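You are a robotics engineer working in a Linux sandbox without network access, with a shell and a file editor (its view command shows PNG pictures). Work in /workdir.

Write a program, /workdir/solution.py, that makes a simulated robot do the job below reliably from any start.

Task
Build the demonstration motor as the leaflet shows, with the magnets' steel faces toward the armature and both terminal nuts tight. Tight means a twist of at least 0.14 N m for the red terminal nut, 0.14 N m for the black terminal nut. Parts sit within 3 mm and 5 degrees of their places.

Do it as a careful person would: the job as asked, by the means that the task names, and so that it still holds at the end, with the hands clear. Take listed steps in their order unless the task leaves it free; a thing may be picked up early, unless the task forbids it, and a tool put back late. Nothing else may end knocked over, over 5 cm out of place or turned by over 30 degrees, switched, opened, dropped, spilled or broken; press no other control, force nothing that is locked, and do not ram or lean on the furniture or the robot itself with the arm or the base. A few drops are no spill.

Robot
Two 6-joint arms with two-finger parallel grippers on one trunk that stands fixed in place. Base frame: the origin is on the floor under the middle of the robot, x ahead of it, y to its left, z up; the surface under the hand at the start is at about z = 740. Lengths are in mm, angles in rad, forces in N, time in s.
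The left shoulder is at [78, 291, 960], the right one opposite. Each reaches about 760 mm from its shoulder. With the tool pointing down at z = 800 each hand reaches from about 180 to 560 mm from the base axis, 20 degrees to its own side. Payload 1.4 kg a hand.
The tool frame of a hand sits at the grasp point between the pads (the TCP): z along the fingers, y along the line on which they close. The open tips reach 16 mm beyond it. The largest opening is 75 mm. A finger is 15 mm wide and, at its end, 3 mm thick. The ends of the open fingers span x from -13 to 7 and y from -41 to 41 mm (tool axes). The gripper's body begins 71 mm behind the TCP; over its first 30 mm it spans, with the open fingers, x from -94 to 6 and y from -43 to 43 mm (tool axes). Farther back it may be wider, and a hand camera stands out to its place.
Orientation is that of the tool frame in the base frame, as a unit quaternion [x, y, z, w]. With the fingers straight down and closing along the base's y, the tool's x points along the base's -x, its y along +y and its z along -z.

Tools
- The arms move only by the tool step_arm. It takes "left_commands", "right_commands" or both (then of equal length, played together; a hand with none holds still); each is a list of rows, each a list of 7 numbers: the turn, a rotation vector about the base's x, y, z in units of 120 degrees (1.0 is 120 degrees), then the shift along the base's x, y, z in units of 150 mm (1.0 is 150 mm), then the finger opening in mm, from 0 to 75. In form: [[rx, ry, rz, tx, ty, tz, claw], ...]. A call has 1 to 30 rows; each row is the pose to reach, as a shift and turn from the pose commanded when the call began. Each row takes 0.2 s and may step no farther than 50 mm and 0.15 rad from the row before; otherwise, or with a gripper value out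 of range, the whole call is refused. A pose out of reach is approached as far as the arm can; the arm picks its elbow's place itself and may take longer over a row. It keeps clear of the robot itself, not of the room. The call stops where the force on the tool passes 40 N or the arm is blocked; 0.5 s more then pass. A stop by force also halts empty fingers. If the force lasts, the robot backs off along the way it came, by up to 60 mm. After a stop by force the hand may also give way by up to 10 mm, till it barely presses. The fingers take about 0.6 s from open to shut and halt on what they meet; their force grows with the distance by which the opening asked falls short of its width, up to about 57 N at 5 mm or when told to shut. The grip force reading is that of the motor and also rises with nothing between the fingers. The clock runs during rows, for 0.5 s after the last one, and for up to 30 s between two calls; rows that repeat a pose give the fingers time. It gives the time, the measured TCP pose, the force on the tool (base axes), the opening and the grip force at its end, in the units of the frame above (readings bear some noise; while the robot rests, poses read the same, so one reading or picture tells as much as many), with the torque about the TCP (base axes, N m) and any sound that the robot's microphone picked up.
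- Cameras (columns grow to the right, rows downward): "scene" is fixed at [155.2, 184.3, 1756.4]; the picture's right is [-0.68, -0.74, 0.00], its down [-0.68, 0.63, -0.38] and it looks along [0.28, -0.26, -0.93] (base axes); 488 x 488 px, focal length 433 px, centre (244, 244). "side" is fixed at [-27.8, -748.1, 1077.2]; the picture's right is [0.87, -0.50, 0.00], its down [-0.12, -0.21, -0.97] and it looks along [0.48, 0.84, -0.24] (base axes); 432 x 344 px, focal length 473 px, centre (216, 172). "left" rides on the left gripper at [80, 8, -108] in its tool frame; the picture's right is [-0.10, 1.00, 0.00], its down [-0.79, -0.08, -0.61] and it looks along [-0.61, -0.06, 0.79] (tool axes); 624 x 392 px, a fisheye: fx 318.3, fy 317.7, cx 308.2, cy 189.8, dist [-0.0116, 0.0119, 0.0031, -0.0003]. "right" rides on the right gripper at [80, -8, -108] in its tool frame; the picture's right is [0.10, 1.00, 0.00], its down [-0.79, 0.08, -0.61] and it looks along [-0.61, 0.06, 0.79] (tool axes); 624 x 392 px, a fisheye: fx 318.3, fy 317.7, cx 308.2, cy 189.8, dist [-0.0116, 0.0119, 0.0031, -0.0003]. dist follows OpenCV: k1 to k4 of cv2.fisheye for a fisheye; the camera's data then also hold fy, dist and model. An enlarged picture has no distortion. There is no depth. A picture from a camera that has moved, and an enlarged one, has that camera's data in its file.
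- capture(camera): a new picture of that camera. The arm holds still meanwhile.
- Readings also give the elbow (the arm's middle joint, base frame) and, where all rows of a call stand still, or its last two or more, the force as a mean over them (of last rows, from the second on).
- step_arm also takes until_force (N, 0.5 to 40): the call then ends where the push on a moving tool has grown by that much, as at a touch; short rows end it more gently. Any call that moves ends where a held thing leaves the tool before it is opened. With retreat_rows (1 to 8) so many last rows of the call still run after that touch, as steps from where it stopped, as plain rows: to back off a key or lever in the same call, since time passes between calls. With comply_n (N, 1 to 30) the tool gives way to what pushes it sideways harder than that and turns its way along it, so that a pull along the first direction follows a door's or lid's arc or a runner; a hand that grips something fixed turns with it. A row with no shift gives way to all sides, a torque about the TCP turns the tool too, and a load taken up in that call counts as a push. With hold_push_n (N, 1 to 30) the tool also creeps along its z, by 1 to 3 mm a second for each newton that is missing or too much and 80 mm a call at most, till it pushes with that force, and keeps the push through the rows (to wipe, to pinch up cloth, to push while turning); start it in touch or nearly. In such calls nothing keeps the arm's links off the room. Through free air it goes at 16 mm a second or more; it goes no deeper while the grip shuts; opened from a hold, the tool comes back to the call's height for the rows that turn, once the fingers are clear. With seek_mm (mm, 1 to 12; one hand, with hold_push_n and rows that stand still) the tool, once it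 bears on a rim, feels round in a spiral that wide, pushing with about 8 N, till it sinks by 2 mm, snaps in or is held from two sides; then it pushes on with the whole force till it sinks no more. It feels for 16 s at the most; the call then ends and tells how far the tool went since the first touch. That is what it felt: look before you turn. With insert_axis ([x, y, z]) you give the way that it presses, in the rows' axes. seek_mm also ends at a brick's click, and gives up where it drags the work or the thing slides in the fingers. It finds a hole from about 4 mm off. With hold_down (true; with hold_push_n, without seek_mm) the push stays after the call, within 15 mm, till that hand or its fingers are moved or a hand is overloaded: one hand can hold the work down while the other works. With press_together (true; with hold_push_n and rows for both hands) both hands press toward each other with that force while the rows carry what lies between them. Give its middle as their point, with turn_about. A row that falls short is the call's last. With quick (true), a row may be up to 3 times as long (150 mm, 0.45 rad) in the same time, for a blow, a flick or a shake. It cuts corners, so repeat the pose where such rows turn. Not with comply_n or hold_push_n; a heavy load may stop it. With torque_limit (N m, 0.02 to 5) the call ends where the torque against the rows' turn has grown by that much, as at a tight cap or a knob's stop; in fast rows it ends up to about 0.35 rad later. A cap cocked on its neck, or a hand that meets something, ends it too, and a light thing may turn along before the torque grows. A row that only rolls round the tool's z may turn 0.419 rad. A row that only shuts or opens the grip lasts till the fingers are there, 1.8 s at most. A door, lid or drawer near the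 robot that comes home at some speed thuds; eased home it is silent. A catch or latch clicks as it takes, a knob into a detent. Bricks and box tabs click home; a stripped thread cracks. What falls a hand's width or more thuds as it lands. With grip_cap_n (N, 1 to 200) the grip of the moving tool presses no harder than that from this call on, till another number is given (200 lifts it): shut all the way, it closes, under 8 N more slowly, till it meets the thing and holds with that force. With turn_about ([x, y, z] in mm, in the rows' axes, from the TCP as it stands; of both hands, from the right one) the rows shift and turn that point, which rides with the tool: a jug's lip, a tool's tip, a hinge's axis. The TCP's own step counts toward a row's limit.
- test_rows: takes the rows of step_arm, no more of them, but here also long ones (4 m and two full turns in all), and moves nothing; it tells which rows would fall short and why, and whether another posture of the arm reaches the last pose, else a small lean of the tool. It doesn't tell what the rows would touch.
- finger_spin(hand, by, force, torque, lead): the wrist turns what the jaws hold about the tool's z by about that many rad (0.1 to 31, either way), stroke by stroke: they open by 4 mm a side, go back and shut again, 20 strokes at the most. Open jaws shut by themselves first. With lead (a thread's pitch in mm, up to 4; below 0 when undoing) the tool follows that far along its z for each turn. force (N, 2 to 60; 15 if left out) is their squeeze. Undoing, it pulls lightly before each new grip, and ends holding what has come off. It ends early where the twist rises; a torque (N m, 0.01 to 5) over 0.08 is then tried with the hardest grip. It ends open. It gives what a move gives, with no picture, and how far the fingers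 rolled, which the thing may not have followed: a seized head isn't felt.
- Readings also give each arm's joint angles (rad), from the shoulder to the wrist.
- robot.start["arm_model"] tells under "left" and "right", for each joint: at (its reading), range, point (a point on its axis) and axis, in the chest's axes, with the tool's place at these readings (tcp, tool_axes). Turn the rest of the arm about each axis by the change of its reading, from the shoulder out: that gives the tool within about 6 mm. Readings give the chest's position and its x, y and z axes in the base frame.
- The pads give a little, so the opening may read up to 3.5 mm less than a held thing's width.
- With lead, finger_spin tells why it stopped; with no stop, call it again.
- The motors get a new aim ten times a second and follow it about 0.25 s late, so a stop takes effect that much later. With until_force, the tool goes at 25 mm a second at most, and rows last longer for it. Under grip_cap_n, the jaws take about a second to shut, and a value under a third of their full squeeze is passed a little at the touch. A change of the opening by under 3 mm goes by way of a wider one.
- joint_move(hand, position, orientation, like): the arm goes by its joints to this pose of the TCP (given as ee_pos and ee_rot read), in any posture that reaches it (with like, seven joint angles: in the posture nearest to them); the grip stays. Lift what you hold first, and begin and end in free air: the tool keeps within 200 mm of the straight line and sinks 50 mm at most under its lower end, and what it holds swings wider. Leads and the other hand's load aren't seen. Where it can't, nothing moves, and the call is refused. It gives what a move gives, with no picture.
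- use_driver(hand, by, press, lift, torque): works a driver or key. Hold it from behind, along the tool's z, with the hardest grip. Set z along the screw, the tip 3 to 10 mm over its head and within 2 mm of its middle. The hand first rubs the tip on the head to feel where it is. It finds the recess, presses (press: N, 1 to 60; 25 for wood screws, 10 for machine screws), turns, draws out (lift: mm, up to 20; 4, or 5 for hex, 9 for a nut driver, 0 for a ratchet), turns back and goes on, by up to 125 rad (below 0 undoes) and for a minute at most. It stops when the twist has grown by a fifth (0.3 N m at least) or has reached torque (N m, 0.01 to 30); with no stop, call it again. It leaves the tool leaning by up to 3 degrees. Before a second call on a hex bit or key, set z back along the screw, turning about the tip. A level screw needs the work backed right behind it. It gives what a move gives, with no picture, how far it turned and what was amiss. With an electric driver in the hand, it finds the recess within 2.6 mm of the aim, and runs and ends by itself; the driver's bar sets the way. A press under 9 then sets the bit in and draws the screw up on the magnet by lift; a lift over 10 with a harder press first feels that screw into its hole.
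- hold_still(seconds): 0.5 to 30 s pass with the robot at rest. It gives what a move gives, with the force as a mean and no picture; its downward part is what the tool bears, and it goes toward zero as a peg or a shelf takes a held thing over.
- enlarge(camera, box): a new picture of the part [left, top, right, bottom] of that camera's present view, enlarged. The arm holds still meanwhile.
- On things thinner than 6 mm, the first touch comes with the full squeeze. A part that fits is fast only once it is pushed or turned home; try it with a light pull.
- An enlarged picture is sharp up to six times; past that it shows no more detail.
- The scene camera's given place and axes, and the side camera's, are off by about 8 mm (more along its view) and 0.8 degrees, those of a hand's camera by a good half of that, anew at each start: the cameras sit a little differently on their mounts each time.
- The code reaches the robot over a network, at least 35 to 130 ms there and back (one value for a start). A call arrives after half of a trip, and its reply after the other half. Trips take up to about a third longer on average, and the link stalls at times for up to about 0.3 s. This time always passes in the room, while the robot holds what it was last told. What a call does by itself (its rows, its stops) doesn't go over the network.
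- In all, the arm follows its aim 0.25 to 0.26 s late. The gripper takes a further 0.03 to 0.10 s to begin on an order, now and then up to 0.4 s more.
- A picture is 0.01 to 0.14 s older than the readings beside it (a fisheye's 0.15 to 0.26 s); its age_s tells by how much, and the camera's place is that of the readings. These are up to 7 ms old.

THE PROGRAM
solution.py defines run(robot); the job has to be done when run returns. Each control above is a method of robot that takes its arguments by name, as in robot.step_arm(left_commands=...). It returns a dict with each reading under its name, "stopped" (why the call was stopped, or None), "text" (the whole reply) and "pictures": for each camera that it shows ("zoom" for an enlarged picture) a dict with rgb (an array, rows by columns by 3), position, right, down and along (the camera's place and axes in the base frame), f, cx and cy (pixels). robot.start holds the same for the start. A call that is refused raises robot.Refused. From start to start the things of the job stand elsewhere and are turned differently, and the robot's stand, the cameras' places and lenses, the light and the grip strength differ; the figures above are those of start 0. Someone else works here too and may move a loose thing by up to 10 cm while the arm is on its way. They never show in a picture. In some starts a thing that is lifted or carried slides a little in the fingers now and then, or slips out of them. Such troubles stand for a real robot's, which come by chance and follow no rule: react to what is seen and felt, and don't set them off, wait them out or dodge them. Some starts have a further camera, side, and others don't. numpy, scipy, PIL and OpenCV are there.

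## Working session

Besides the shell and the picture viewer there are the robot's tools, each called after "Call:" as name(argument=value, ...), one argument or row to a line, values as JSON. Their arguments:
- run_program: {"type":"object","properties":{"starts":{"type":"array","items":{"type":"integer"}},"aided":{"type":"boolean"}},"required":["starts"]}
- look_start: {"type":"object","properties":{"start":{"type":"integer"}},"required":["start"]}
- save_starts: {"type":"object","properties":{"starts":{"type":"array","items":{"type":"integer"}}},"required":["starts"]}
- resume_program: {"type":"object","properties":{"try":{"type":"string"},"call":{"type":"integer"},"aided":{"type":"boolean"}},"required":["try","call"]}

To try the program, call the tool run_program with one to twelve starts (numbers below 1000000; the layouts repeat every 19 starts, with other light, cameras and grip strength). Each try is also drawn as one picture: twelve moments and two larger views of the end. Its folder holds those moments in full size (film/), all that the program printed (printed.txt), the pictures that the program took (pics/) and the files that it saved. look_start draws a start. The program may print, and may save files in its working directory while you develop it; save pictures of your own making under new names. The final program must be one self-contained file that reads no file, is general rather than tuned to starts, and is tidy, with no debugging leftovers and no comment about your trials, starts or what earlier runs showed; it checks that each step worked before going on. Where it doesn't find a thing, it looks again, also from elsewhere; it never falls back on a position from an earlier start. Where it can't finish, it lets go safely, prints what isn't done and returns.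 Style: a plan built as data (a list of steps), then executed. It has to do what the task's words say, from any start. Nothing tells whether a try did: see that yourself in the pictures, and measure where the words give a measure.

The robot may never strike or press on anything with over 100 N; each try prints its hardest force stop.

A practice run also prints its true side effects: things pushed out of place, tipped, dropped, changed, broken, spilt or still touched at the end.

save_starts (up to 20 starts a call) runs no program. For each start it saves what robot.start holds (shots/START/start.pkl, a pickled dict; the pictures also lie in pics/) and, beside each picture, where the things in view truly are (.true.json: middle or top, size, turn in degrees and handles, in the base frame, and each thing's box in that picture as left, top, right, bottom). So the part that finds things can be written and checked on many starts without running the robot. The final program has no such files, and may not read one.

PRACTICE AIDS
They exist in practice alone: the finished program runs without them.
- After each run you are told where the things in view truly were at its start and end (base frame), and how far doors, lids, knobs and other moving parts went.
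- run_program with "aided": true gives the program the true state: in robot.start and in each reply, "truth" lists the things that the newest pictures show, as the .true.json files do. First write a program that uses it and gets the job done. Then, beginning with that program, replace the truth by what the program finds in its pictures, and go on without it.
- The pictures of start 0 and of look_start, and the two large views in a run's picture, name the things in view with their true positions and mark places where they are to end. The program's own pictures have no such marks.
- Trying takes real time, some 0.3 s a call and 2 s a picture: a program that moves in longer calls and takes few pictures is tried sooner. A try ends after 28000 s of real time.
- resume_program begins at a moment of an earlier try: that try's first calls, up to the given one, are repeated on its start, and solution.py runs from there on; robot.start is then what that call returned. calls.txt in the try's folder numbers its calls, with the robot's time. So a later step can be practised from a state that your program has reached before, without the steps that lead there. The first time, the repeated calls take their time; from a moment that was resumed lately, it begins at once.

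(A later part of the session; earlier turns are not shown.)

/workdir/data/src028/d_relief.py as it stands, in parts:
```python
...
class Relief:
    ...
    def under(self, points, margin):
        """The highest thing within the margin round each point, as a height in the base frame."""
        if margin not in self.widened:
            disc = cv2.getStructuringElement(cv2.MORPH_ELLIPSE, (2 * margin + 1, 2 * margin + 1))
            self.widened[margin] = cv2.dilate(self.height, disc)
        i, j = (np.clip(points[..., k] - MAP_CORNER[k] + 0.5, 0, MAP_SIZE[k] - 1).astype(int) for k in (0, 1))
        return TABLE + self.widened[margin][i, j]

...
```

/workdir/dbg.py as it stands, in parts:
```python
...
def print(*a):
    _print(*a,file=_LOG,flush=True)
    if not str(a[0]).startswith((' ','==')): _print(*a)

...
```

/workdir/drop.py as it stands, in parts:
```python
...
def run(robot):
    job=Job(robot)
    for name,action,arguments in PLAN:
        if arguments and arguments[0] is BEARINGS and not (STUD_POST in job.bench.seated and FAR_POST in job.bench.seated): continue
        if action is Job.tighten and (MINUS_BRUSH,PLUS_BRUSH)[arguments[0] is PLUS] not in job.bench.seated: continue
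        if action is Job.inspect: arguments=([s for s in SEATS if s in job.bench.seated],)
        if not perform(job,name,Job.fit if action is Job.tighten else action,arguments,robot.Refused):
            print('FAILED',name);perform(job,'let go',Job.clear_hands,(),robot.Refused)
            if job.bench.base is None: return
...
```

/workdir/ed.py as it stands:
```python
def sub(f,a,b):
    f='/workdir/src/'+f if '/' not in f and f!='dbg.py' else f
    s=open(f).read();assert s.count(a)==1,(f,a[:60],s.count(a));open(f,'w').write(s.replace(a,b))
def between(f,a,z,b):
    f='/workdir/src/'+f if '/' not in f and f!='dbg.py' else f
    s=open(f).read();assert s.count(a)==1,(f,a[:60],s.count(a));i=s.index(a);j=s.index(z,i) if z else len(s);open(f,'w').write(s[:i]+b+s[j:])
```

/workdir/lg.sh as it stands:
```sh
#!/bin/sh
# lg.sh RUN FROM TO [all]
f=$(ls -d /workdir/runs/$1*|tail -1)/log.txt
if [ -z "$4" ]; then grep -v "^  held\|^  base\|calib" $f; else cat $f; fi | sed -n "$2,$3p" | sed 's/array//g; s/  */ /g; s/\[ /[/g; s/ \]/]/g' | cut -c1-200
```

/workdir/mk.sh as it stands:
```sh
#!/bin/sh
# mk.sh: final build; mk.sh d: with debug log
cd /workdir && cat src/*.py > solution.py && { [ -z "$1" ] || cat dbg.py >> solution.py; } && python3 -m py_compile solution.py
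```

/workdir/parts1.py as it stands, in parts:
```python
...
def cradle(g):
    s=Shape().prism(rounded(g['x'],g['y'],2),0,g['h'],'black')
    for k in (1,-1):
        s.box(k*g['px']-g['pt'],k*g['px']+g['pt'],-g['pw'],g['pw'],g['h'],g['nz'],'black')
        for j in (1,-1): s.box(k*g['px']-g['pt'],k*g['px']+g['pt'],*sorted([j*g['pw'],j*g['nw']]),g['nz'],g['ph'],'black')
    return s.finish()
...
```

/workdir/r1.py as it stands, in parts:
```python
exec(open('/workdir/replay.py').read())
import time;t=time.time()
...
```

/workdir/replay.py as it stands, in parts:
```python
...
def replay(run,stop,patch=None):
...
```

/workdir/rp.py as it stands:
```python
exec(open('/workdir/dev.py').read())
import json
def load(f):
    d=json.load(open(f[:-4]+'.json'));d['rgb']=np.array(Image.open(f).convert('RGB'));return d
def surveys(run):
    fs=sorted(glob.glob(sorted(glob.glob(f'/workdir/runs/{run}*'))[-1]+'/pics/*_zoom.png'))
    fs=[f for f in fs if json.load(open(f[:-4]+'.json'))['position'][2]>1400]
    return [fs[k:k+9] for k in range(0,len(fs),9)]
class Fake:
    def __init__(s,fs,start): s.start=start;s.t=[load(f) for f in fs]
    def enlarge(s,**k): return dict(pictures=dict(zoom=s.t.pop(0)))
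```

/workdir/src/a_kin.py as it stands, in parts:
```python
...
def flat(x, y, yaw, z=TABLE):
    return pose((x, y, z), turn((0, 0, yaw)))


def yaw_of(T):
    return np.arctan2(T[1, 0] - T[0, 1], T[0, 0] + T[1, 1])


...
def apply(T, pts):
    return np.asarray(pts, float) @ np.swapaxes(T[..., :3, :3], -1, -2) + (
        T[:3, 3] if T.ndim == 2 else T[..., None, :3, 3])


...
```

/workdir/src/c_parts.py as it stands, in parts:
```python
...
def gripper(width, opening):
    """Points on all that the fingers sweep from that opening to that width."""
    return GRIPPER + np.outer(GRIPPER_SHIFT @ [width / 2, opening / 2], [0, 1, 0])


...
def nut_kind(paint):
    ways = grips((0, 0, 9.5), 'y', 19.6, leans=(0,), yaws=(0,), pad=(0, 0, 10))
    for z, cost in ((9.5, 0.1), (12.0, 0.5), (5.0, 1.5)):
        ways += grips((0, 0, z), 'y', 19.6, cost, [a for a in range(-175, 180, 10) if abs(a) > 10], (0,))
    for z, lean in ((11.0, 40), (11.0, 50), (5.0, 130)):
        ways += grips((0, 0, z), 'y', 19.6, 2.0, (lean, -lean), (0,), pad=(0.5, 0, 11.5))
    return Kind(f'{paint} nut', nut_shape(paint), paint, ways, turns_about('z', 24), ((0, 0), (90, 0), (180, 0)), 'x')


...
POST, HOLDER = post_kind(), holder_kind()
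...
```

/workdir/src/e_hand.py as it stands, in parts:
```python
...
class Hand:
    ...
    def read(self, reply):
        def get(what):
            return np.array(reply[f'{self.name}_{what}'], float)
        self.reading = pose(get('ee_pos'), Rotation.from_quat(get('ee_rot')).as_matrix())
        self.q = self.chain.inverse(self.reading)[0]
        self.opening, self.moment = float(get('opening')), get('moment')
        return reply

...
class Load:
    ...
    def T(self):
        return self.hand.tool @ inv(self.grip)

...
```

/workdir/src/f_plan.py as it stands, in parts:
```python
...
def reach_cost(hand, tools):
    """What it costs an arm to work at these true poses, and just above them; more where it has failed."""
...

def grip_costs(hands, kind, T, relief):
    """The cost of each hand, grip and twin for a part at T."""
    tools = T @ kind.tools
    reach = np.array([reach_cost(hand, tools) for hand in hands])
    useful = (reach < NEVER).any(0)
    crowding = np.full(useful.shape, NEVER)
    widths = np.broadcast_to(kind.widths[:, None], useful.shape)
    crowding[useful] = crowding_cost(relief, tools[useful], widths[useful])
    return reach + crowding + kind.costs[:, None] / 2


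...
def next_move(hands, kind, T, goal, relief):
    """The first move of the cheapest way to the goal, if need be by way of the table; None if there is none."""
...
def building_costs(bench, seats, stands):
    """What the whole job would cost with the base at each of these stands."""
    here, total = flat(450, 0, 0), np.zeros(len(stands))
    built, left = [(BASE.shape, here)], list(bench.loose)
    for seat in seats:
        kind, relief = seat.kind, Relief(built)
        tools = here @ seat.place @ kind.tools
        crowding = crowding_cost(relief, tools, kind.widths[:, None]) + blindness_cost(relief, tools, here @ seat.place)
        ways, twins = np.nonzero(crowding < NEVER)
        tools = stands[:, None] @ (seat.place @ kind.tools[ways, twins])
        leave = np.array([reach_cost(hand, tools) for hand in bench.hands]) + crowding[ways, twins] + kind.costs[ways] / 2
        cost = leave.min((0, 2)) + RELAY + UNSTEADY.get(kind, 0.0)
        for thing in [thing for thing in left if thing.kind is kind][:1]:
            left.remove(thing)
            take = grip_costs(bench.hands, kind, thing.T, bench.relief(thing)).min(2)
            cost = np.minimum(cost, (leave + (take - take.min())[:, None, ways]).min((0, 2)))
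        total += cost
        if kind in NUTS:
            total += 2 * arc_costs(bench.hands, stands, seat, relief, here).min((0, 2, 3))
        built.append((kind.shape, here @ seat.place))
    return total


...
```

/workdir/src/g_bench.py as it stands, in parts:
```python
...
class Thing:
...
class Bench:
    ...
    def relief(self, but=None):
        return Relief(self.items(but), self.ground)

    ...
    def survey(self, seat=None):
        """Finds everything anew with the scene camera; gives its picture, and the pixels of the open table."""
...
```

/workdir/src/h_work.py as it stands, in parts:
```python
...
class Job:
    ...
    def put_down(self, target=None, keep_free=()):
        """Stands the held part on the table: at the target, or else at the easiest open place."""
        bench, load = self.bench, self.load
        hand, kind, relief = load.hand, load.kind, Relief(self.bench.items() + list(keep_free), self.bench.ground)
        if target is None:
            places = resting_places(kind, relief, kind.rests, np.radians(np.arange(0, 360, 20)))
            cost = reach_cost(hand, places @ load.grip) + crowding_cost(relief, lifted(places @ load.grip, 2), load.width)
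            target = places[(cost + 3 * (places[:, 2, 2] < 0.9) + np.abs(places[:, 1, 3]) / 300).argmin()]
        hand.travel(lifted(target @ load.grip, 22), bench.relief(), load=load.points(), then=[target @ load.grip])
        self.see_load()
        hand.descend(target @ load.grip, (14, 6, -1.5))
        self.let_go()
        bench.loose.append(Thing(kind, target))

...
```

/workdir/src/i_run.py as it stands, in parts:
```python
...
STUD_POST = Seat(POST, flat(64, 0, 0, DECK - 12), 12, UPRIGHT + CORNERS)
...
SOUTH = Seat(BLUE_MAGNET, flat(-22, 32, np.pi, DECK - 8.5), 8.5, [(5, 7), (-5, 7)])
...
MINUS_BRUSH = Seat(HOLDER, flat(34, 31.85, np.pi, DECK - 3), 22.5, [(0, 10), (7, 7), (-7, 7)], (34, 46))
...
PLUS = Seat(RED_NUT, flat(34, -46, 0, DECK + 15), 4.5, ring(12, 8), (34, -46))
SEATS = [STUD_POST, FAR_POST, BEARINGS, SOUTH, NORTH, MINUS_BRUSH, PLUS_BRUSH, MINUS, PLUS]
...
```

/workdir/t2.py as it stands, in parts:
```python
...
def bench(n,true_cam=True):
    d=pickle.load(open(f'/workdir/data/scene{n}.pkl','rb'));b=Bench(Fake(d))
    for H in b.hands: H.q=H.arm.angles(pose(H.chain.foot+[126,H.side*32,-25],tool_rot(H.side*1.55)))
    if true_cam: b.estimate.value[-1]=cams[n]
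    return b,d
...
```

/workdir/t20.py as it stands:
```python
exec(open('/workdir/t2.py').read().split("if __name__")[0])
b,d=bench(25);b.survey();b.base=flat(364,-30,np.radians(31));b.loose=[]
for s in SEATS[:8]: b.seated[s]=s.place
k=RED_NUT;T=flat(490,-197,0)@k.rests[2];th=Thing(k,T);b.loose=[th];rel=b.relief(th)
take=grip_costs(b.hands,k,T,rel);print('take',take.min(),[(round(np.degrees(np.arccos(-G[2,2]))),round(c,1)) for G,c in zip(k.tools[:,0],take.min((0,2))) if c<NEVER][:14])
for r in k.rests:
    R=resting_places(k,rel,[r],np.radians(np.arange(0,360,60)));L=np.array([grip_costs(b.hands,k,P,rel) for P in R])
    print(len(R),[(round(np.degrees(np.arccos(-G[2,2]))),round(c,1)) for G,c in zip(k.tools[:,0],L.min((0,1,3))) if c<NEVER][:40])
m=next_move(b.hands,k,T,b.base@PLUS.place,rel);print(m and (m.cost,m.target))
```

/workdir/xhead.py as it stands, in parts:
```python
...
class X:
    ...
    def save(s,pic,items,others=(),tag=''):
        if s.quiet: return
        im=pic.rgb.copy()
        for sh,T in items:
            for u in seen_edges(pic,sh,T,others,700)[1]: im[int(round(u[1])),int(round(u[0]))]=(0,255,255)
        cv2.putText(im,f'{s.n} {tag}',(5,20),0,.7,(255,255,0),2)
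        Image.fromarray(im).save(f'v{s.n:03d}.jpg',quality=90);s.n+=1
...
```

```bash
cd /workdir; F="s/np.float64//g; s/'[a-z]\{4\} [-0-9,]*',\? \?//g"; ./lg.sh 029_start27 1 900 a | sed -n '/TESTDROP red/,/== put a/p' | sed "$F" | cut -c1-150 | head -24; export OMP_NUM_THREADS=1; (python3 t2.py 20 21 22 23 24 25 26 27 28 29 > /tmp/a.txt &  python3 t2.py 30 31 32 33 34 35 36 37 38 > /tmp/b.txt; wait); cat /tmp/a.txt /tmp/b.txt | awk -F'|' '{o=$1; for(i=2;i<=NF;i++) if($i~/!!/||i==5||i==6) o=o"|"$i; n=split($NF,a," "); print o, a[n-2],a[n-1]}'
```

```text
 TESTDROP red magnet row 10/16 at [432.4 -97.3 830.6] c 532
stand the red magnet at N: let go for practice
 survey v141 c547 base (([343. , -40.8]), 42) ['post 400,19 lying', ] wanted []
 truth [([433.0, -110.0, 770.0], 9.0, 0)]
 part v142 w0.57 s0.82 n347 (([431.8, -106.3, 741.1]), ([-0.8, 0.6, 1.3, 0.1, 0.1, 0.1]))
stand the red magnet at N: the red magnet has left the fingers
 STOP stopped in row 1 (right hand): the held thing left the tool; the commanded pose is now the measured one
stand the red magnet at N: stopped in row 1 (right hand): the held thing left the tool; the commanded pose is now the measured one
 survey v143 c572 base (([342.7, -40.3]), 42) ['post 400,19 lying', ] wanted []
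 truth [([431.0, -110.0, 770.0], 7.0, 0)]
 part v144 w0.56 s0.81 n347 (([429.9, -106.4, 740.8]), ([-0.5, 0.7, 0.9, 0.1, -0. , 0.]))
 held v145 w1.81 s0.81 n306 [-0.4 0.1 0.2 -0.2 0.1 -0.2] op15.4 0.81 0.84 0.84
 took red magnet right z[-0. -0. -1.] w16.0 op15.4 cost0.2 final True slack[0.1 0.1 -0.2 -0.2 -0. -0.2] t1175
 held v146 w1.77 s0.77 n306 [0. -0. 0. -0. 0.1 -0.1] op15.4 0.77 0.79 0.80
 base v147 w0.79 s0.83 n420 [-0.2 1.3 1.4 0.1 -0.1 0.2]
 held v148 w1.75 s0.75 n306 [-0.1 0.1 0.1 0. 0. -0.] op15.4 0.75 0.74 0.76
 base v149 w0.71 s0.77 n327 [0.4 -0.4 0.3 0.2 -0. -0.1]
 ins lean[5. -7.] at[-1. 1.6] rot[0.7 -0.1 -0.1] sunk-1.4
 ins lean[5. -7.] at[-1.9 0.1] rot[0.3 -0.3 -0.4] sunk-1.3
 OFFER red magnet [5. -7.] False
 held v150 w1.79 s0.79 n306 [-0. -0. 0. 0. 0.2 -0.1] op15.4 0.79 0.74 0.75
 base v151 w0.75 s0.84 n397 [1. -1.8 0.4 0.1 -0.1 -0.3]
 ins lean[-5. -7.] at[3.5 0.7] rot[1. -1. -0.2] sunk-0.8
 ins lean[-5. -7.] at[3.1 -1.2] rot[0.7 -1. -0.4] sunk-1.0
20 basee 90/24 | red mt 72/64 | blue t 81/49  9 4
21 basee 90/24 | red mt 81/53 | blue t 61/45  9 4
22 basee 86/27 | red mt 81/44 | blue t 77/41  9 4
23 basee 86/24 | red mt 71/42 | blue t 85/42  9 4
24 basee 82/25 | postt 73/73!! | red mt 84/27 | blue t 80/31  9 4
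25 basee 80/24 | red mt 67/30 | blue t 66/30  9 4
26 basee 86/26 | red mt 77/45 | blue t 77/39  9 4
27 basee 84/26 | red mt 74/50 | blue t 76/26  9 4
28 basee 82/25 | red mt 71/33 | blue t 82/50  9 4
29 basee 85/24 | red mt 80/58 | blue t 77/39  9 4
30 basee 84/26 | red mt 73/40 | blue t 70/56  9 4
31 basee 84/26 | red mt 80/44 | blue t 80/38 | brushr 88/40!!  8 4
32 basee 81/26 | red mt 84/36 | blue t 75/37  9 4
33 basee 81/25 | red mt 79/28 | blue t 79/34  9 4
34 basee 80/25 | red mt 83/57 | blue t 83/29  9 4
35 basee 77/22 | red mt 83/53 | blue t 84/40  9 4
36 basee 83/25 | red mt 79/33 | blue t 79/22  9 4
37 basee 84/24 | red mt 83/48 | blue t 92/58  9 4
38 basee 87/26 | red mt 83/65 | blue t 66/38  9 4
```

```bash
cd /workdir; cat >> t20.py <<'E'
print('----')
for r in k.rests[1:]:
  P=flat(340,-250,0)@r
  for g in range(len(k.tools)-2,len(k.tools)):
    t=P@k.tools[g];i=np.flatnonzero(np.abs(t[:,2,1])<.01);i=i[t[i,2,2].argmin()];pts=apply(t[i],gripper(19.6,28.6));j=pts[:,2].argmin()
    print(g,np.degrees(np.arccos(-t[i,2,2])).round(),(pts[j,2]-740).round(1),gripper(19.6,28.6)[j])
E
python3 t20.py | sed -n '/----/,$p'; cat src/d_relief.py | tail -30; python3 - <<'E'
exec(open('/workdir/t2.py').read().split("if __name__")[0])
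b,d=bench(24);b.survey();print([(t.T[:3,3].round(1),round(np.degrees(yaw_of(t.T))),t.T[2,2].round(1)) for t in b.loose if t.kind is POST],[(t['centre'],t['yaw']) for t in d['truth'] if 'post' in t['name']])
E
```

```text
----
107 40.0 2.7 [ 6.2  9.8 16. ]
108 40.0 -1.8 [-92.    9.8 -51. ]
107 50.0 -21.7 [-92.    9.8 -51. ]
108 50.0 1.7 [ 6.2  9.8 16. ]


class Relief:
    def __init__(self, items, ground=None):
        self.height = np.zeros(MAP_SIZE, np.uint8) if ground is None else ground.copy()
        self.widened = {}
        for shape, T in items:
            for normals, offsets, corners, _ in shape.solids:
                self.stamp(normals @ T[:3, :3].T, offsets + normals @ T[:3, :3].T @ T[:3, 3] + 0.4, apply(T, corners))

    def stamp(self, normals, offsets, corners):
        low = np.clip(corners[:, :2].min(0) - MAP_CORNER - 1, 0, MAP_SIZE).astype(int)
        high = np.clip(corners[:, :2].max(0) - MAP_CORNER + 2, 0, MAP_SIZE).astype(int)
        cells = np.moveaxis(np.mgrid[low[0]:high[0], low[1]:high[1]], 0, -1) + MAP_CORNER
        rise = np.where(np.abs(normals[:, 2]) < 1e-4, 1e-4, normals[:, 2])
        z = (offsets - cells @ normals[:, :2].T) / rise
        top, bottom = z[..., rise > 0].min(-1), z[..., rise < 0].max(-1)
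        patch = self.height[low[0]:high[0], low[1]:high[1]]
        np.maximum(patch, np.where(top > bottom, np.clip(top - TABLE, 0, 255), 0).astype(np.uint8), out=patch)

    def under(self, points, margin):
        """The highest thing within the margin round each point, as a height in the base frame."""
        if margin not in self.widened:
            disc = cv2.getStructuringElement(cv2.MORPH_ELLIPSE, (2 * margin + 1, 2 * margin + 1))
            self.widened[margin] = cv2.dilate(self.height, disc)
        i, j = (np.clip(points[..., k] - MAP_CORNER[k] + 0.5, 0, MAP_SIZE[k] - 1).astype(int) for k in (0, 1))
        return TABLE + self.widened[margin][i, j]

    def clearance(self, points, margin):
        return (points[..., 2] - self.under(points, margin)).min(-1)
[(array([469.7, 170. , 744. ]), -100, np.float64(1.0)), (array([469.7, 229.9, 743.9]), -91, np.float64(1.0))] [([470.0, 230.0, 771.0], -90.0), ([470.0, 170.0, 771.0], -90.0)]
```

```bash
cd /workdir; sed -i 's/((11.0, 40), (11.0, 50), (5.0, 128))/X/; s/((11.0, 40), (11.0, 50), (5.0, 130))/((11.0, 38), (11.0, 52), (5.0, 128))/' src/c_parts.py; cat > t20.py <<'E'
exec(open('/workdir/t2.py').read().split("if __name__")[0])
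b,d=bench(25);b.survey();b.base=flat(364,-30,np.radians(31));b.loose=[]
for n,seat in((0,STUD_POST),(3,SOUTH),(5,MINUS_BRUSH),(8,PLUS)):
  b.seated={s:s.place for s in SEATS[:n]};k=seat.kind
  for ri,r in enumerate(k.rests[1:]):
    out=[]
    for x,y,a in((490,-197,0),(300,200,2),(520,60,4)):
        th=Thing(k,flat(x,y,a)@r);b.loose=[th];o=''
        for _ in range(5):
            m=next_move(b.hands,k,th.T,b.base@seat.place,b.relief(th))
            if not m: o+=' NONE';break
            o+=f' {m.hand.name[0]}{m.cost:.0f}'+('' if m.final else f'>{np.degrees(np.arccos(m.target[2,2].clip(-1,1))):.0f}')
            if m.final: break
            th.T=m.target
        out.append(o)
    print(k.name,ri+1,'|'.join(out))
E
time python3 t20.py
```

```text
post 1  r18>90 l9>0 r0| l9>0 r0| l17>90 l9>0 r0
post 2  r2| l2| l12>90 l2
blue magnet 1  r5>0 r1| l5>0 r1| l12>90 l5>0 r1
blue magnet 2  r8>90 l2| l7>90 l2| l8>90 l2
blue magnet 3  r10>90 l5>0 r1| l5>0 r1| r6>0 r1
blue magnet 4  r5>0 r1| l5>0 r1| l10>90 r5>0 r1
brush holder 1  r15>90 r5>0 r0| l20>90 l15>90 l6>0 r1| l15>90 l6>0 r1
brush holder 2  r15>90 r5>0 r0| l20>90 r15>90 r5>0 r0| l15>90 l6>0 r0
brush holder 3  r9>90 r5| l9>90 r5| l10>90 r5
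brush holder 4  NONE| NONE| NONE
red nut 1  r2| l3| l7>0 r0
red nut 2  r11>90 r2| r11>90 r2| r11>90 r2
real	1m8.012s
user	1m12.176s
sys	0m0.326s
```

```bash
cd /workdir; ./mk.sh d; cp -r src data/src030
```

```text
(no output)
```

Call:
run_program(
  starts=[49,50,51,52,53,54,55,56,57,58,59,60],
)

```text
start 49: the program ran to its end; ended at 1460 s after 584 calls; force stops 0; side effects: none; picture: runs/033_start49/film.png
truly, at the start (base frame, mm): motor base middle [429.0, 23.0, 760.0], turned -62.0 degrees; armature middle [590.0, 315.0, 774.0], turned -90.0 degrees; bearing post middle [470.0, 330.0, 771.0], turned -90.0 degrees; red field magnet middle [392.0, -145.0, 770.0], turned 82.0 degrees; brush holder middle [521.0, 183.0, 762.0], turned -3.0 degrees; bearing post middle [470.0, 270.0, 771.0], turned -90.0 degrees; blue field magnet middle [738.0, -256.0, 770.0], turned 132.0 degrees; brush holder middle [578.0, -16.0, 762.0], turned 65.0 degrees; red terminal nut middle [309.0, -155.0, 747.0], turned -126.0 degrees; black terminal nut middle [538.0, -254.0, 747.0], turned 38.0 degrees
truly, at the end (base frame, mm): motor base middle [354.0, 13.0, 760.0], turned 34.0 degrees; armature middle [352.0, 12.0, 796.0], turned 34.0 degrees; bearing post middle [407.0, 49.0, 777.0], turned -146.0 degrees; red field magnet middle [353.0, -26.0, 783.0], turned 34.0 degrees; brush holder middle [364.0, 58.0, 781.0], turned -146.0 degrees; bearing post middle [301.0, -23.0, 777.0], turned -145.0 degrees; blue field magnet middle [317.0, 27.0, 783.0], turned -146.0 degrees; brush holder middle [400.0, 5.0, 781.0], turned 34.0 degrees; red terminal nut middle [408.0, -6.0, 779.0], turned 38.0 degrees; black terminal nut middle [356.0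, 70.0, 779.0], turned -129.0 degrees
The motor is built and both nuts are tight.

start 50: the program ran to its end; ended at 1699 s after 718 calls; force stops 0; side effects: none; picture: runs/033_start50/film.png
truly, at the start (base frame, mm): motor base middle [375.0, -62.0, 760.0], turned -24.0 degrees; armature middle [590.0, 115.0, 774.0], turned -90.0 degrees; bearing post middle [470.0, 130.0, 771.0], turned -90.0 degrees; red field magnet middle [331.0, -513.0, 770.0], turned 46.0 degrees; brush holder middle [573.0, -176.0, 762.0], turned -144.0 degrees; bearing post middle [470.0, 70.0, 771.0], turned -90.0 degrees; blue field magnet middle [614.0, -398.0, 770.0], turned 16.0 degrees; brush holder middle [293.0, -432.0, 762.0], turned -145.0 degrees; red terminal nut middle [362.0, -228.0, 747.0], turned -178.0 degrees; black terminal nut middle [610.0, -242.0, 747.0], turned 121.0 degrees
truly, at the end (base frame, mm): motor base middle [350.0, -66.0, 760.0], turned 13.0 degrees; armature middle [349.0, -66.0, 796.0], turned 12.0 degrees; bearing post middle [287.0, -80.0, 777.0], turned -167.0 degrees; red field magnet middle [335.0, -102.0, 783.0], turned 13.0 degrees; brush holder middle [376.0, -28.0, 781.0], turned -167.0 degrees; bearing post middle [412.0, -52.0, 777.0], turned -167.0 degrees; blue field magnet middle [321.0, -40.0, 783.0], turned -167.0 degrees; brush holder middle [390.0, -89.0, 781.0], turned 14.0 degrees; red terminal nut middle [393.0, -103.0, 779.0], turned 160.0 degrees; black terminal nut middle [373.0, -14.0, 779.0], turned 57.0 degrees
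stand a post in the slot by the studs: stopped in row 9 (left hand): the held thing left the tool; the commanded pose is now the measured one
stand a post in the other slot: the post had to be pushed free
screw the black nut tight on the minus stud: the black nut is not where it was
screw the black nut tight on the minus stud: the black nut is not down on its brush holder
The motor is built and both nuts are tight.

start 51: the simulator could not run this start; take another

start 52: the program ran to its end; ended at 1817 s after 754 calls; force stops 0; side effects: none; picture: runs/033_start52/film.png
truly, at the start (base frame, mm): motor base middle [461.0, 32.0, 760.0], turned 67.0 degrees; armature middle [590.0, 315.0, 774.0], turned -90.0 degrees; bearing post middle [470.0, 330.0, 771.0], turned -90.0 degrees; red field magnet middle [597.0, 10.0, 770.0], turned 109.0 degrees; brush holder middle [628.0, -96.0, 762.0], turned 41.0 degrees; bearing post middle [470.0, 270.0, 771.0], turned -90.0 degrees; blue field magnet middle [543.0, -139.0, 770.0], turned -149.0 degrees; brush holder middle [303.0, -100.0, 762.0], turned 180.0 degrees; red terminal nut middle [565.0, -282.0, 747.0], turned 114.0 degrees; black terminal nut middle [549.0, -218.0, 747.0], turned -179.0 degrees
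truly, at the end (base frame, mm): motor base middle [354.0, -31.0, 760.0], turned 48.0 degrees; armature middle [353.0, -31.0, 796.0], turned 48.0 degrees; bearing post middle [396.0, 17.0, 777.0], turned -132.0 degrees; red field magnet middle [363.0, -68.0, 783.0], turned 48.0 degrees; brush holder middle [399.0, -27.0, 781.0], turned 48.0 degrees; bearing post middle [311.0, -78.0, 777.0], turned -132.0 degrees; blue field magnet middle [315.0, -26.0, 783.0], turned -132.0 degrees; brush holder middle [353.0, 15.0, 781.0], turned -132.0 degrees; red terminal nut middle [410.0, -37.0, 779.0], turned -102.0 degrees; black terminal nut middle [342.0, 25.0, 779.0], turned 27.0 degrees
screw the black nut tight on the minus stud: the black nut is not down on its brush holder
screw the red nut tight on the plus stud: the red nut is not down on its brush holder
The motor is built and both nuts are tight.

start 53: the program ran to its end; ended at 1678 s after 707 calls; force stops 1, the hardest at 59 N; side effects: none; picture: runs/033_start53/film.png
truly, at the start (base frame, mm): motor base middle [542.0, -58.0, 760.0], turned -132.0 degrees; armature middle [590.0, 315.0, 774.0], turned -90.0 degrees; bearing post middle [470.0, 330.0, 771.0], turned -90.0 degrees; red field magnet middle [666.0, -318.0, 770.0], turned -112.0 degrees; brush holder middle [564.0, 146.0, 762.0], turned -140.0 degrees; bearing post middle [470.0, 270.0, 771.0], turned -90.0 degrees; blue field magnet middle [360.0, 53.0, 770.0], turned 83.0 degrees; brush holder middle [495.0, 107.0, 762.0], turned 77.0 degrees; red terminal nut middle [539.0, -249.0, 747.0], turned 168.0 degrees; black terminal nut middle [539.0, -361.0, 747.0], turned 50.0 degrees
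truly, at the end (base frame, mm): motor base middle [356.0, -4.0, 760.0], turned -72.0 degrees; armature middle [355.0, -3.0, 796.0], turned -72.0 degrees; bearing post middle [335.0, 57.0, 777.0], turned -72.0 degrees; red field magnet middle [318.0, 7.0, 783.0], turned -72.0 degrees; brush holder middle [336.0, -46.0, 781.0], turned -71.0 degrees; bearing post middle [376.0, -64.0, 777.0], turned -71.0 degrees; blue field magnet middle [379.0, 27.0, 783.0], turned 108.0 degrees; brush holder middle [397.0, -25.0, 781.0], turned 108.0 degrees; red terminal nut middle [323.0, -50.0, 779.0], turned -39.0 degrees; black terminal nut middle [410.0, -21.0, 779.0], turned -137.0 degrees
lay the armature in the posts: stopped in row 9 (left hand): the held thing left the tool; the commanded pose is now the measured one
lay the armature in the posts: the armature is not where it was
lay the armature in the posts: stopped in row 6 (left hand): the held thing left the tool; the commanded pose is now the measured one
stand the red magnet at N: stopped in row 2 (right hand): the force on the tool passed its limit at 59 N (the readings are from after the stop) (hand on the robot's body); the commanded pose is now the measured one
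stand the red magnet at N: the fingers did not close on the red magnet as they should
The motor is built and both nuts are tight.

start 54: the program ran to its end; ended at 1583 s after 686 calls; force stops 0; side effects: none; picture: runs/033_start54/film.png
truly, at the start (base frame, mm): motor base middle [499.0, -24.0, 760.0], turned -98.0 degrees; armature middle [590.0, 215.0, 774.0], turned -90.0 degrees; bearing post middle [470.0, 230.0, 771.0], turned -90.0 degrees; red field magnet middle [468.0, -246.0, 770.0], turned -27.0 degrees; brush holder middle [618.0, -189.0, 762.0], turned 123.0 degrees; bearing post middle [470.0, 170.0, 771.0], turned -90.0 degrees; blue field magnet middle [397.0, -288.0, 770.0], turned -105.0 degrees; brush holder middle [605.0, -315.0, 762.0], turned 57.0 degrees; red terminal nut middle [405.0, -231.0, 747.0], turned 42.0 degrees; black terminal nut middle [313.0, -45.0, 747.0], turned -85.0 degrees
truly, at the end (base frame, mm): motor base middle [351.0, 28.0, 760.0], turned -138.0 degrees; armature middle [351.0, 27.0, 796.0], turned -138.0 degrees; bearing post middle [304.0, -15.0, 777.0], turned -138.0 degrees; red field magnet middle [347.0, 66.0, 783.0], turned -138.0 degrees; brush holder middle [305.0, 29.0, 781.0], turned -139.0 degrees; bearing post middle [399.0, 70.0, 777.0], turned -138.0 degrees; blue field magnet middle [390.0, 18.0, 783.0], turned 42.0 degrees; brush holder middle [347.0, -18.0, 781.0], turned 42.0 degrees; red terminal nut middle [295.0, 39.0, 779.0], turned 31.0 degrees; black terminal nut middle [357.0, -29.0, 779.0], turned 137.0 degrees
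screw the red nut tight on the plus stud: the red nut is not down on its brush holder
The motor is built and both nuts are tight.

start 55: the program ran to its end; ended at 1793 s after 765 calls; force stops 0; side effects: none; picture: runs/033_start55/film.png
truly, at the start (base frame, mm): motor base middle [397.0, -19.0, 760.0], turned 26.0 degrees; armature middle [590.0, 215.0, 774.0], turned -90.0 degrees; bearing post middle [470.0, 230.0, 771.0], turned -90.0 degrees; red field magnet middle [405.0, -311.0, 770.0], turned 69.0 degrees; brush holder middle [535.0, -190.0, 762.0], turned -19.0 degrees; bearing post middle [470.0, 170.0, 771.0], turned -90.0 degrees; blue field magnet middle [543.0, 37.0, 770.0], turned -68.0 degrees; brush holder middle [399.0, -384.0, 762.0], turned 114.0 degrees; red terminal nut middle [652.0, -306.0, 747.0], turned -127.0 degrees; black terminal nut middle [616.0, -185.0, 747.0], turned 108.0 degrees
truly, at the end (base frame, mm): motor base middle [359.0, -28.0, 760.0], turned 26.0 degrees; armature middle [360.0, -28.0, 796.0], turned 26.0 degrees; bearing post middle [301.0, -56.0, 777.0], turned -154.0 degrees; red field magnet middle [353.0, -67.0, 783.0], turned 26.0 degrees; brush holder middle [403.0, -42.0, 781.0], turned 25.0 degrees; bearing post middle [416.0, 0.0, 777.0], turned -154.0 degrees; blue field magnet middle [325.0, -9.0, 783.0], turned -154.0 degrees; brush holder middle [376.0, 15.0, 781.0], turned -154.0 degrees; red terminal nut middle [409.0, -55.0, 779.0], turned -59.0 degrees; black terminal nut middle [369.0, 28.0, 779.0], turned 51.0 degrees
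lay the armature in the posts: stopped in row 6 (left hand): the held thing left the tool; the commanded pose is now the measured one
stand the blue magnet at S: stopped in row 11 (left hand): the held thing left the tool; the commanded pose is now the measured one
stand the blue magnet at S: the blue magnet is not in its seat
stand the blue magnet at S: the blue magnet is not in its seat
stand the red magnet at N: stopped in row 8 (right hand): the held thing left the tool; the commanded pose is now the measured one
The motor is built and both nuts are tight.

start 56: the program did not end by itself; ended at 73 s after 50 calls; force stops 0; side effects: none; picture: runs/033_start56/film.png
truly, at the start (base frame, mm): motor base middle [542.0, 89.0, 760.0], turned 73.0 degrees; armature middle [590.0, 315.0, 774.0], turned -90.0 degrees; bearing post middle [470.0, 330.0, 771.0], turned -90.0 degrees; red field magnet middle [543.0, -283.0, 770.0], turned 109.0 degrees; brush holder middle [607.0, -292.0, 762.0], turned 83.0 degrees; bearing post middle [470.0, 270.0, 771.0], turned -90.0 degrees; blue field magnet middle [548.0, -79.0, 770.0], turned 70.0 degrees; brush holder middle [442.0, -85.0, 762.0], turned 81.0 degrees; red terminal nut middle [389.0, 140.0, 747.0], turned 144.0 degrees; black terminal nut middle [410.0, -203.0, 747.0], turned 19.0 degrees
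truly, at the end (base frame, mm): motor base middle [542.0, 89.0, 760.0], turned 73.0 degrees; armature middle [590.0, 315.0, 774.0], turned -90.0 degrees; bearing post middle [470.0, 330.0, 771.0], turned -90.0 degrees; red field magnet middle [543.0, -283.0, 770.0], turned 109.0 degrees; brush holder middle [607.0, -292.0, 762.0], turned 83.0 degrees; bearing post middle [470.0, 270.0, 771.0], turned -90.0 degrees; blue field magnet middle [548.0, -79.0, 770.0], turned 70.0 degrees; brush holder middle [442.0, -85.0, 762.0], turned 81.0 degrees; red terminal nut middle [389.0, 140.0, 747.0], turned 144.0 degrees; black terminal nut middle [410.0, -203.0, 747.0], turned 19.0 degrees

start 57: the program ran to its end; ended at 452 s after 229 calls; force stops 0; side effects: none; picture: runs/033_start57/film.png
truly, at the start (base frame, mm): motor base middle [561.0, 96.0, 760.0], turned -69.0 degrees; armature middle [590.0, 315.0, 774.0], turned -90.0 degrees; bearing post middle [470.0, 330.0, 771.0], turned -90.0 degrees; red field magnet middle [376.0, 15.0, 770.0], turned 122.0 degrees; brush holder middle [555.0, -93.0, 762.0], turned 37.0 degrees; bearing post middle [470.0, 270.0, 771.0], turned -90.0 degrees; blue field magnet middle [311.0, -224.0, 770.0], turned 67.0 degrees; brush holder middle [436.0, -347.0, 762.0], turned 60.0 degrees; red terminal nut middle [459.0, -134.0, 747.0], turned 143.0 degrees; black terminal nut middle [601.0, -83.0, 747.0], turned -3.0 degrees
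truly, at the end (base frame, mm): motor base middle [356.0, 34.0, 760.0], turned -127.0 degrees; armature middle [516.0, 282.0, 760.0], turned -98.0 degrees; bearing post middle [317.0, -17.0, 777.0], turned -127.0 degrees; red field magnet middle [289.0, 202.0, 770.0], turned 2.0 degrees; brush holder middle [555.0, -93.0, 762.0], turned 37.0 degrees; bearing post middle [395.0, 85.0, 777.0], turned -127.0 degrees; blue field magnet middle [311.0, -224.0, 770.0], turned 67.0 degrees; brush holder middle [436.0, -347.0, 762.0], turned 60.0 degrees; red terminal nut middle [459.0, -134.0, 747.0], turned 143.0 degrees; black terminal nut middle [601.0, -83.0, 747.0], turned -3.0 degrees
lay the armature in the posts: stopped in row 9 (left hand): the held thing left the tool; the commanded pose is now the measured one
lay the armature in the posts: the armature is out of reach
lay the armature in the posts: the armature is out of reach
lay the armature in the posts: the armature is out of reach
lay the armature in the posts: the armature is out of reach
lay the armature in the posts: the armature is out of reach
Not done: lay the armature in the posts; stand the blue magnet at S; stand the red magnet at N; put a brush holder on the minus stud; put a brush holder on the plus stud; screw the black nut tight on the minus stud; screw the red nut tight on the plus stud; see that the loose-fitting parts are still home; take the hands clear

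start 58: the program did not end by itself; ended at 69 s after 50 calls; force stops 0; side effects: none; picture: runs/033_start58/film.png
truly, at the start (base frame, mm): motor base middle [482.0, -54.0, 760.0], turned -1.0 degrees; armature middle [590.0, 215.0, 774.0], turned -90.0 degrees; bearing post middle [470.0, 230.0, 771.0], turned -90.0 degrees; red field magnet middle [407.0, -412.0, 770.0], turned -117.0 degrees; brush holder middle [536.0, -310.0, 762.0], turned -167.0 degrees; bearing post middle [470.0, 170.0, 771.0], turned -90.0 degrees; blue field magnet middle [466.0, 66.0, 770.0], turned -101.0 degrees; brush holder middle [520.0, -409.0, 762.0], turned 153.0 degrees; red terminal nut middle [514.0, -206.0, 747.0], turned 83.0 degrees; black terminal nut middle [436.0, -224.0, 747.0], turned 170.0 degrees
truly, at the end (base frame, mm): motor base middle [482.0, -54.0, 760.0], turned -1.0 degrees; armature middle [590.0, 215.0, 774.0], turned -90.0 degrees; bearing post middle [470.0, 230.0, 771.0], turned -90.0 degrees; red field magnet middle [407.0, -412.0, 770.0], turned -117.0 degrees; brush holder middle [536.0, -310.0, 762.0], turned -167.0 degrees; bearing post middle [470.0, 170.0, 771.0], turned -90.0 degrees; blue field magnet middle [466.0, 66.0, 770.0], turned -101.0 degrees; brush holder middle [520.0, -409.0, 762.0], turned 153.0 degrees; red terminal nut middle [514.0, -206.0, 747.0], turned 83.0 degrees; black terminal nut middle [436.0, -224.0, 747.0], turned 170.0 degrees

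start 59: the program ran to its end; ended at 1760 s after 725 calls; force stops 0; side effects: none; picture: runs/033_start59/film.png
truly, at the start (base frame, mm): motor base middle [514.0, -84.0, 760.0], turned 89.0 degrees; armature middle [590.0, 165.0, 774.0], turned -90.0 degrees; bearing post middle [470.0, 180.0, 771.0], turned -90.0 degrees; red field magnet middle [461.0, -235.0, 770.0], turned 81.0 degrees; brush holder middle [414.0, 64.0, 762.0], turned -166.0 degrees; bearing post middle [470.0, 120.0, 771.0], turned -90.0 degrees; blue field magnet middle [567.0, -335.0, 770.0], turned -84.0 degrees; brush holder middle [397.0, -344.0, 762.0], turned 24.0 degrees; red terminal nut middle [517.0, -286.0, 747.0], turned -179.0 degrees; black terminal nut middle [323.0, -144.0, 747.0], turned 81.0 degrees
truly, at the end (base frame, mm): motor base middle [353.0, -85.0, 760.0], turned 48.0 degrees; armature middle [352.0, -86.0, 796.0], turned 49.0 degrees; bearing post middle [395.0, -38.0, 777.0], turned -131.0 degrees; red field magnet middle [362.0, -124.0, 783.0], turned 48.0 degrees; brush holder middle [399.0, -81.0, 781.0], turned 47.0 degrees; bearing post middle [310.0, -133.0, 777.0], turned -132.0 degrees; blue field magnet middle [314.0, -81.0, 783.0], turned -132.0 degrees; brush holder middle [352.0, -39.0, 781.0], turned -132.0 degrees; red terminal nut middle [410.0, -91.0, 779.0], turned 144.0 degrees; black terminal nut middle [341.0, -30.0, 779.0], turned 14.0 degrees
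screw the black nut tight on the minus stud: the black nut is not down on its brush holder
screw the red nut tight on the plus stud: stopped in row 3 (right hand): the held thing left the tool; the commanded pose is now the measured one
The motor is built and both nuts are tight.

start 60: the program ran to its end; ended at 1404 s after 557 calls; force stops 0; side effects: none; picture: runs/033_start60/film.png
truly, at the start (base frame, mm): motor base middle [499.0, -150.0, 760.0], turned 30.0 degrees; armature middle [590.0, 115.0, 774.0], turned -90.0 degrees; bearing post middle [470.0, 130.0, 771.0], turned -90.0 degrees; red field magnet middle [529.0, -512.0, 770.0], turned -10.0 degrees; brush holder middle [661.0, -370.0, 762.0], turned -65.0 degrees; bearing post middle [470.0, 70.0, 771.0], turned -90.0 degrees; blue field magnet middle [486.0, -301.0, 770.0], turned -12.0 degrees; brush holder middle [553.0, -396.0, 762.0], turned 72.0 degrees; red terminal nut middle [480.0, -488.0, 750.0], turned -4.0 degrees; black terminal nut middle [648.0, -196.0, 747.0], turned -146.0 degrees
truly, at the end (base frame, mm): motor base middle [370.0, -86.0, 760.0], turned 49.0 degrees; armature middle [369.0, -87.0, 796.0], turned 49.0 degrees; bearing post middle [328.0, -134.0, 777.0], turned -131.0 degrees; red field magnet middle [379.0, -124.0, 783.0], turned 49.0 degrees; brush holder middle [416.0, -82.0, 781.0], turned 49.0 degrees; bearing post middle [411.0, -37.0, 777.0], turned -131.0 degrees; blue field magnet middle [331.0, -82.0, 783.0], turned -131.0 degrees; brush holder middle [369.0, -39.0, 781.0], turned -131.0 degrees; red terminal nut middle [427.0, -90.0, 779.0], turned 84.0 degrees; black terminal nut middle [357.0, -30.0, 779.0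], turned 157.0 degrees
The motor is built and both nuts are tight.
```

```bash
cd /workdir; for r in 56 58; do ls runs/033_start$r | tr '\n' ' '; echo; tail -3 runs/033_start$r/printed.txt; tail -2 runs/033_start$r/log.txt | cut -c1-150; tail -2 runs/033_start$r/calls.txt | cut -c1-200; done; free -m; dmesg 2>/dev/null | tail -3; grep -h "^== " runs/033_start49/log.txt | cut -c1-100 | head -4
```

```text
calls.txt film film.png fits.pkl log.txt pics printed.txt replies.pkl solution.py v000.jpg v001.jpg v002.jpg v003.jpg v004.jpg v005.jpg v006.jpg v007.jpg v008.jpg v009.jpg 
  survey v9 c50 base (array([538.6,  89.9]), 73) ['arme 586,317', 'post 466,271', 'post 466,331', 'redt 540,-283', 'blut 545,-79', 'brur 603,-292', 'b
== set the base within reach c50 t70 cpu65
49 72.8 s enlarge
50 73.1 s enlarge
calls.txt film film.png fits.pkl log.txt pics printed.txt replies.pkl solution.py v000.jpg v001.jpg v002.jpg v003.jpg v004.jpg v005.jpg v006.jpg v007.jpg v008.jpg 
  calib right v7 w0.79 s0.87 n420 
  calib right v8 w0.78 s0.84 n420 
49 68.5 s enlarge
50 68.6 s enlarge
               total        used        free      shared  buff/cache   available
Mem:            3984         296        3766          13          90        3687
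Swap:              0           0           0
== find the kit and calibrate the arms cNone t0 cpu1
== set the base within reach c50 t69 cpu66
== stand a post in the slot by the studs c61 t138 cpu77
== stand a post in the other slot c85 t194 cpu80
```

```bash
cd /workdir; python3 - <<'E'
from ed import *
sub('src/f_plan.py','''        tools = stands[:, None] @ (seat.place @ kind.tools[ways, twins])
        leave = np.array([reach_cost(hand, tools) for hand in bench.hands]) + crowding[ways, twins] + kind.costs[ways] / 2
''','''        tools = seat.place @ kind.tools[ways, twins]
        leave = np.array([np.vstack([reach_cost(hand, some[:, None] @ tools) for some in np.array_split(stands, 20)])
                          for hand in bench.hands]) + crowding[ways, twins] + kind.costs[ways] / 2
''')
E
python3 t21.py | grep drag
F="s/np.float64//g; s/'[a-z]\{4\} [-0-9,]*',\? \?//g"; ./lg.sh 033_start57 1 900 a | sed -n '/== lay/,$p' | cut -c1-190 | head -16; cat replay.py
```

```text
drag 354 MB peak; now 141 traced 189
== lay the armature in the posts c128 t296 cpu85
 part v33 w0.57 s0.68 n402 (([599.3, 304.2, 774.2]), ([-1.7, -0.4, 0.2, 0. , 0.3, -0.6]))
 held v34 w1.71 s0.71 n375 [0.8 0.1 -0. 0. -0.3 -0.1] op39.4 0.71 0.71 0.70 0.71 0.36 0.34 0.21
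 took armature left z[0.3 -0. -0.9] w40.0 op39.4 cost0.2 final True slack[0.6 0.1 -0.5 0. 0. -0.1] t319
 STOP stopped in row 9 (left hand): the held thing left the tool; the commanded pose is now the measured one
lay the armature in the posts: stopped in row 9 (left hand): the held thing left the tool; the commanded pose is now the measured one
 survey v35 c154 base (([357.5, 27.4]), -129) ['blut 306,-230', 'brur 427,-356', 'brur 553,-105', 'redt 456,-143', 'blat 599,-96', 'redt 294,197', 'arme 520,270'] wanted []
 part v36 w0.57 s0.62 n391 (([524.7, 271.3, 760.1]), ([-2.5, 4. , -13.6, 95.2, -0.2, -1.2]))
 part v37 w0.67 s0.74 n373 (([523.9, 273.5, 760.2]), ([-2.1, 0.1, 1.1, -0.1, 0.4, -0.1]))
 push_free armature
lay the armature in the posts: the armature is out of reach
 survey v38 c174 base (([357.5, 27.4]), -129) ['blut 306,-230', 'brur 427,-356', 'brur 553,-105', 'redt 457,-143', 'blat 599,-96', 'redt 294,197', 'arme 524,272 lying'] wanted []
 part v39 w0.66 s0.74 n400 (([524. , 271.4, 759.8]), ([0.4, -0.2, 0. , -0.1, -0.6, -0.2]))
 push_free armature
lay the armature in the posts: the armature is out of reach
 survey v40 c190 base (([357.5, 27.4]), -129) ['blut 306,-230', 'brur 427,-356', 'brur 553,-105', 'redt 457,-143', 'blat 599,-96', 'redt 294,197', 'arme 524,272 lying'] wanted []
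# exec this, then: replay('028_start44', stop_call, current=False) -> namespace with JOB
exec(open('/workdir/rp.py').read())
class Stop(BaseException): pass
class Replay:
    class Refused(Exception): pass
    def __init__(s,r,stop):
        s.h=open(r+'/replies.pkl','rb');s.start=pickle.load(s.h);s.z=sorted(glob.glob(r+'/pics/*_zoom.png'),key=lambda f:int(os.path.basename(f).split('_')[0]));s.n=0;s.stop=stop
    def __getattr__(s,name):
        def call(**k):
            if s.n>=s.stop: raise Stop()
            try: n,r=pickle.load(s.h)
            except EOFError: raise Stop()
            if n!=name: print('DIVERGED at',s.n,n,name);raise Stop()
            if isinstance(r,str): raise s.Refused(r)
            s.n+=1;s.last=(k,r)
            if n=='enlarge': r['pictures']['zoom']['rgb']=np.array(Image.open(s.z.pop(0)).convert('RGB'))
            return r
        return call
def replay(run,stop,patch=None):
    r=sorted(glob.glob(f'/workdir/runs/{run}*'))[-1];os.makedirs('/tmp/rp',exist_ok=True);os.chdir('/tmp/rp')
    g={};exec(compile(open(r+'/solution.py').read(),'sol','exec'),g)
    if patch: patch(g)
    R=Replay(r,stop);g['R']=R
    try: g['run'](R)
    except Stop as e:
        tb=e.__traceback__;g['frames']={}
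        while tb: g['frames'][tb.tb_frame.f_code.co_name]=tb.tb_frame.f_locals;tb=tb.tb_next
    os.chdir('/workdir');return g
```

```bash
cd /workdir; cat > t22.py <<'E'
exec(open('/workdir/replay.py').read())
g=replay('033_start57',175);J=g['JOB'];b=J.bench
th=[t for t in b.loose if t.kind.name=='armature'][0];k=th.kind;rel=b.relief(th);tools=th.T@k.tools
print(th.T[:3,3],[(T[:3,3].round()) for s,T in b.fixtures])
for h in J.hands:
    r=g['reach_cost'](h,tools);c=g['crowding_cost'](rel,tools,40.);print(h.name,'reach',(r<1e3).sum(),'free',(c<1e3).sum(),'both',((r+c)<1e3).sum(),(r+c).min())
print('leave',g['grip_costs'](J.hands,k,b.base@g['BEARINGS'].place,rel).min(2))
i=(-tools[3,:,2,2]).argmax()
for di in(-3,-2,-1,0,1,2,3):
    pts=apply(tools[3,(i+di)%36],gripper(40,49));cl=pts[:,2]-rel.under(pts,1);j=cl.argmin();print(di,cl[j].round(1),pts[j].round(),gripper(40,49)[j])
E
python3 t22.py | tail -13; python3 - <<'E'
from PIL import Image
W=Image.new('RGB',(1000,500));W.paste(Image.open('/workdir/runs/033_start57/v037.jpg').resize((500,500)),(0,0));W.paste(Image.open('/workdir/runs/033_start57/v038.jpg').resize((500,500)),(500,0));W.save('/workdir/pics/m.png')
E
```

```text
lay the armature in the posts: the armature is out of reach
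[524.1 271.8 760.1] [array([600., 303., 740.]), array([478., 261., 740.]), array([479., 321., 740.]), array([520., 270., 740.]), array([ 465., -240.,  740.])]
left reach 109 free 3 both 0 1000.0110861518759
right reach 0 free 3 both 0 1000.7
leave [[   1.3    0.4    0.1    0.     0.1    0.4    1.6    1.3    0.8    0.1    0.     0.1    0.4    1.5]
 [1000.4 1000.  1000.  1000.  1000.  1000.  1000.  1000.4 1000.4 1000.     1.3    0.1    0.4    0.9]]
-3 -5.8 [544. 287. 737.] [-1.  27.2 16. ]
-2 -2.5 [548. 287. 741.] [-1.  27.2 16. ]
-1 1.4 [551. 286. 744.] [-1.  27.2 16. ]
0 -2.5 [499. 294. 753.] [ -1.  -27.2  16. ]
1 -7.2 [501. 294. 749.] [ -1.  -27.2  16. ]
2 -8.9 [501. 290. 747.] [ -5.  -27.9  13. ]
3 -9.8 [501. 284. 746.] [-10.2 -28.5   9. ]
```

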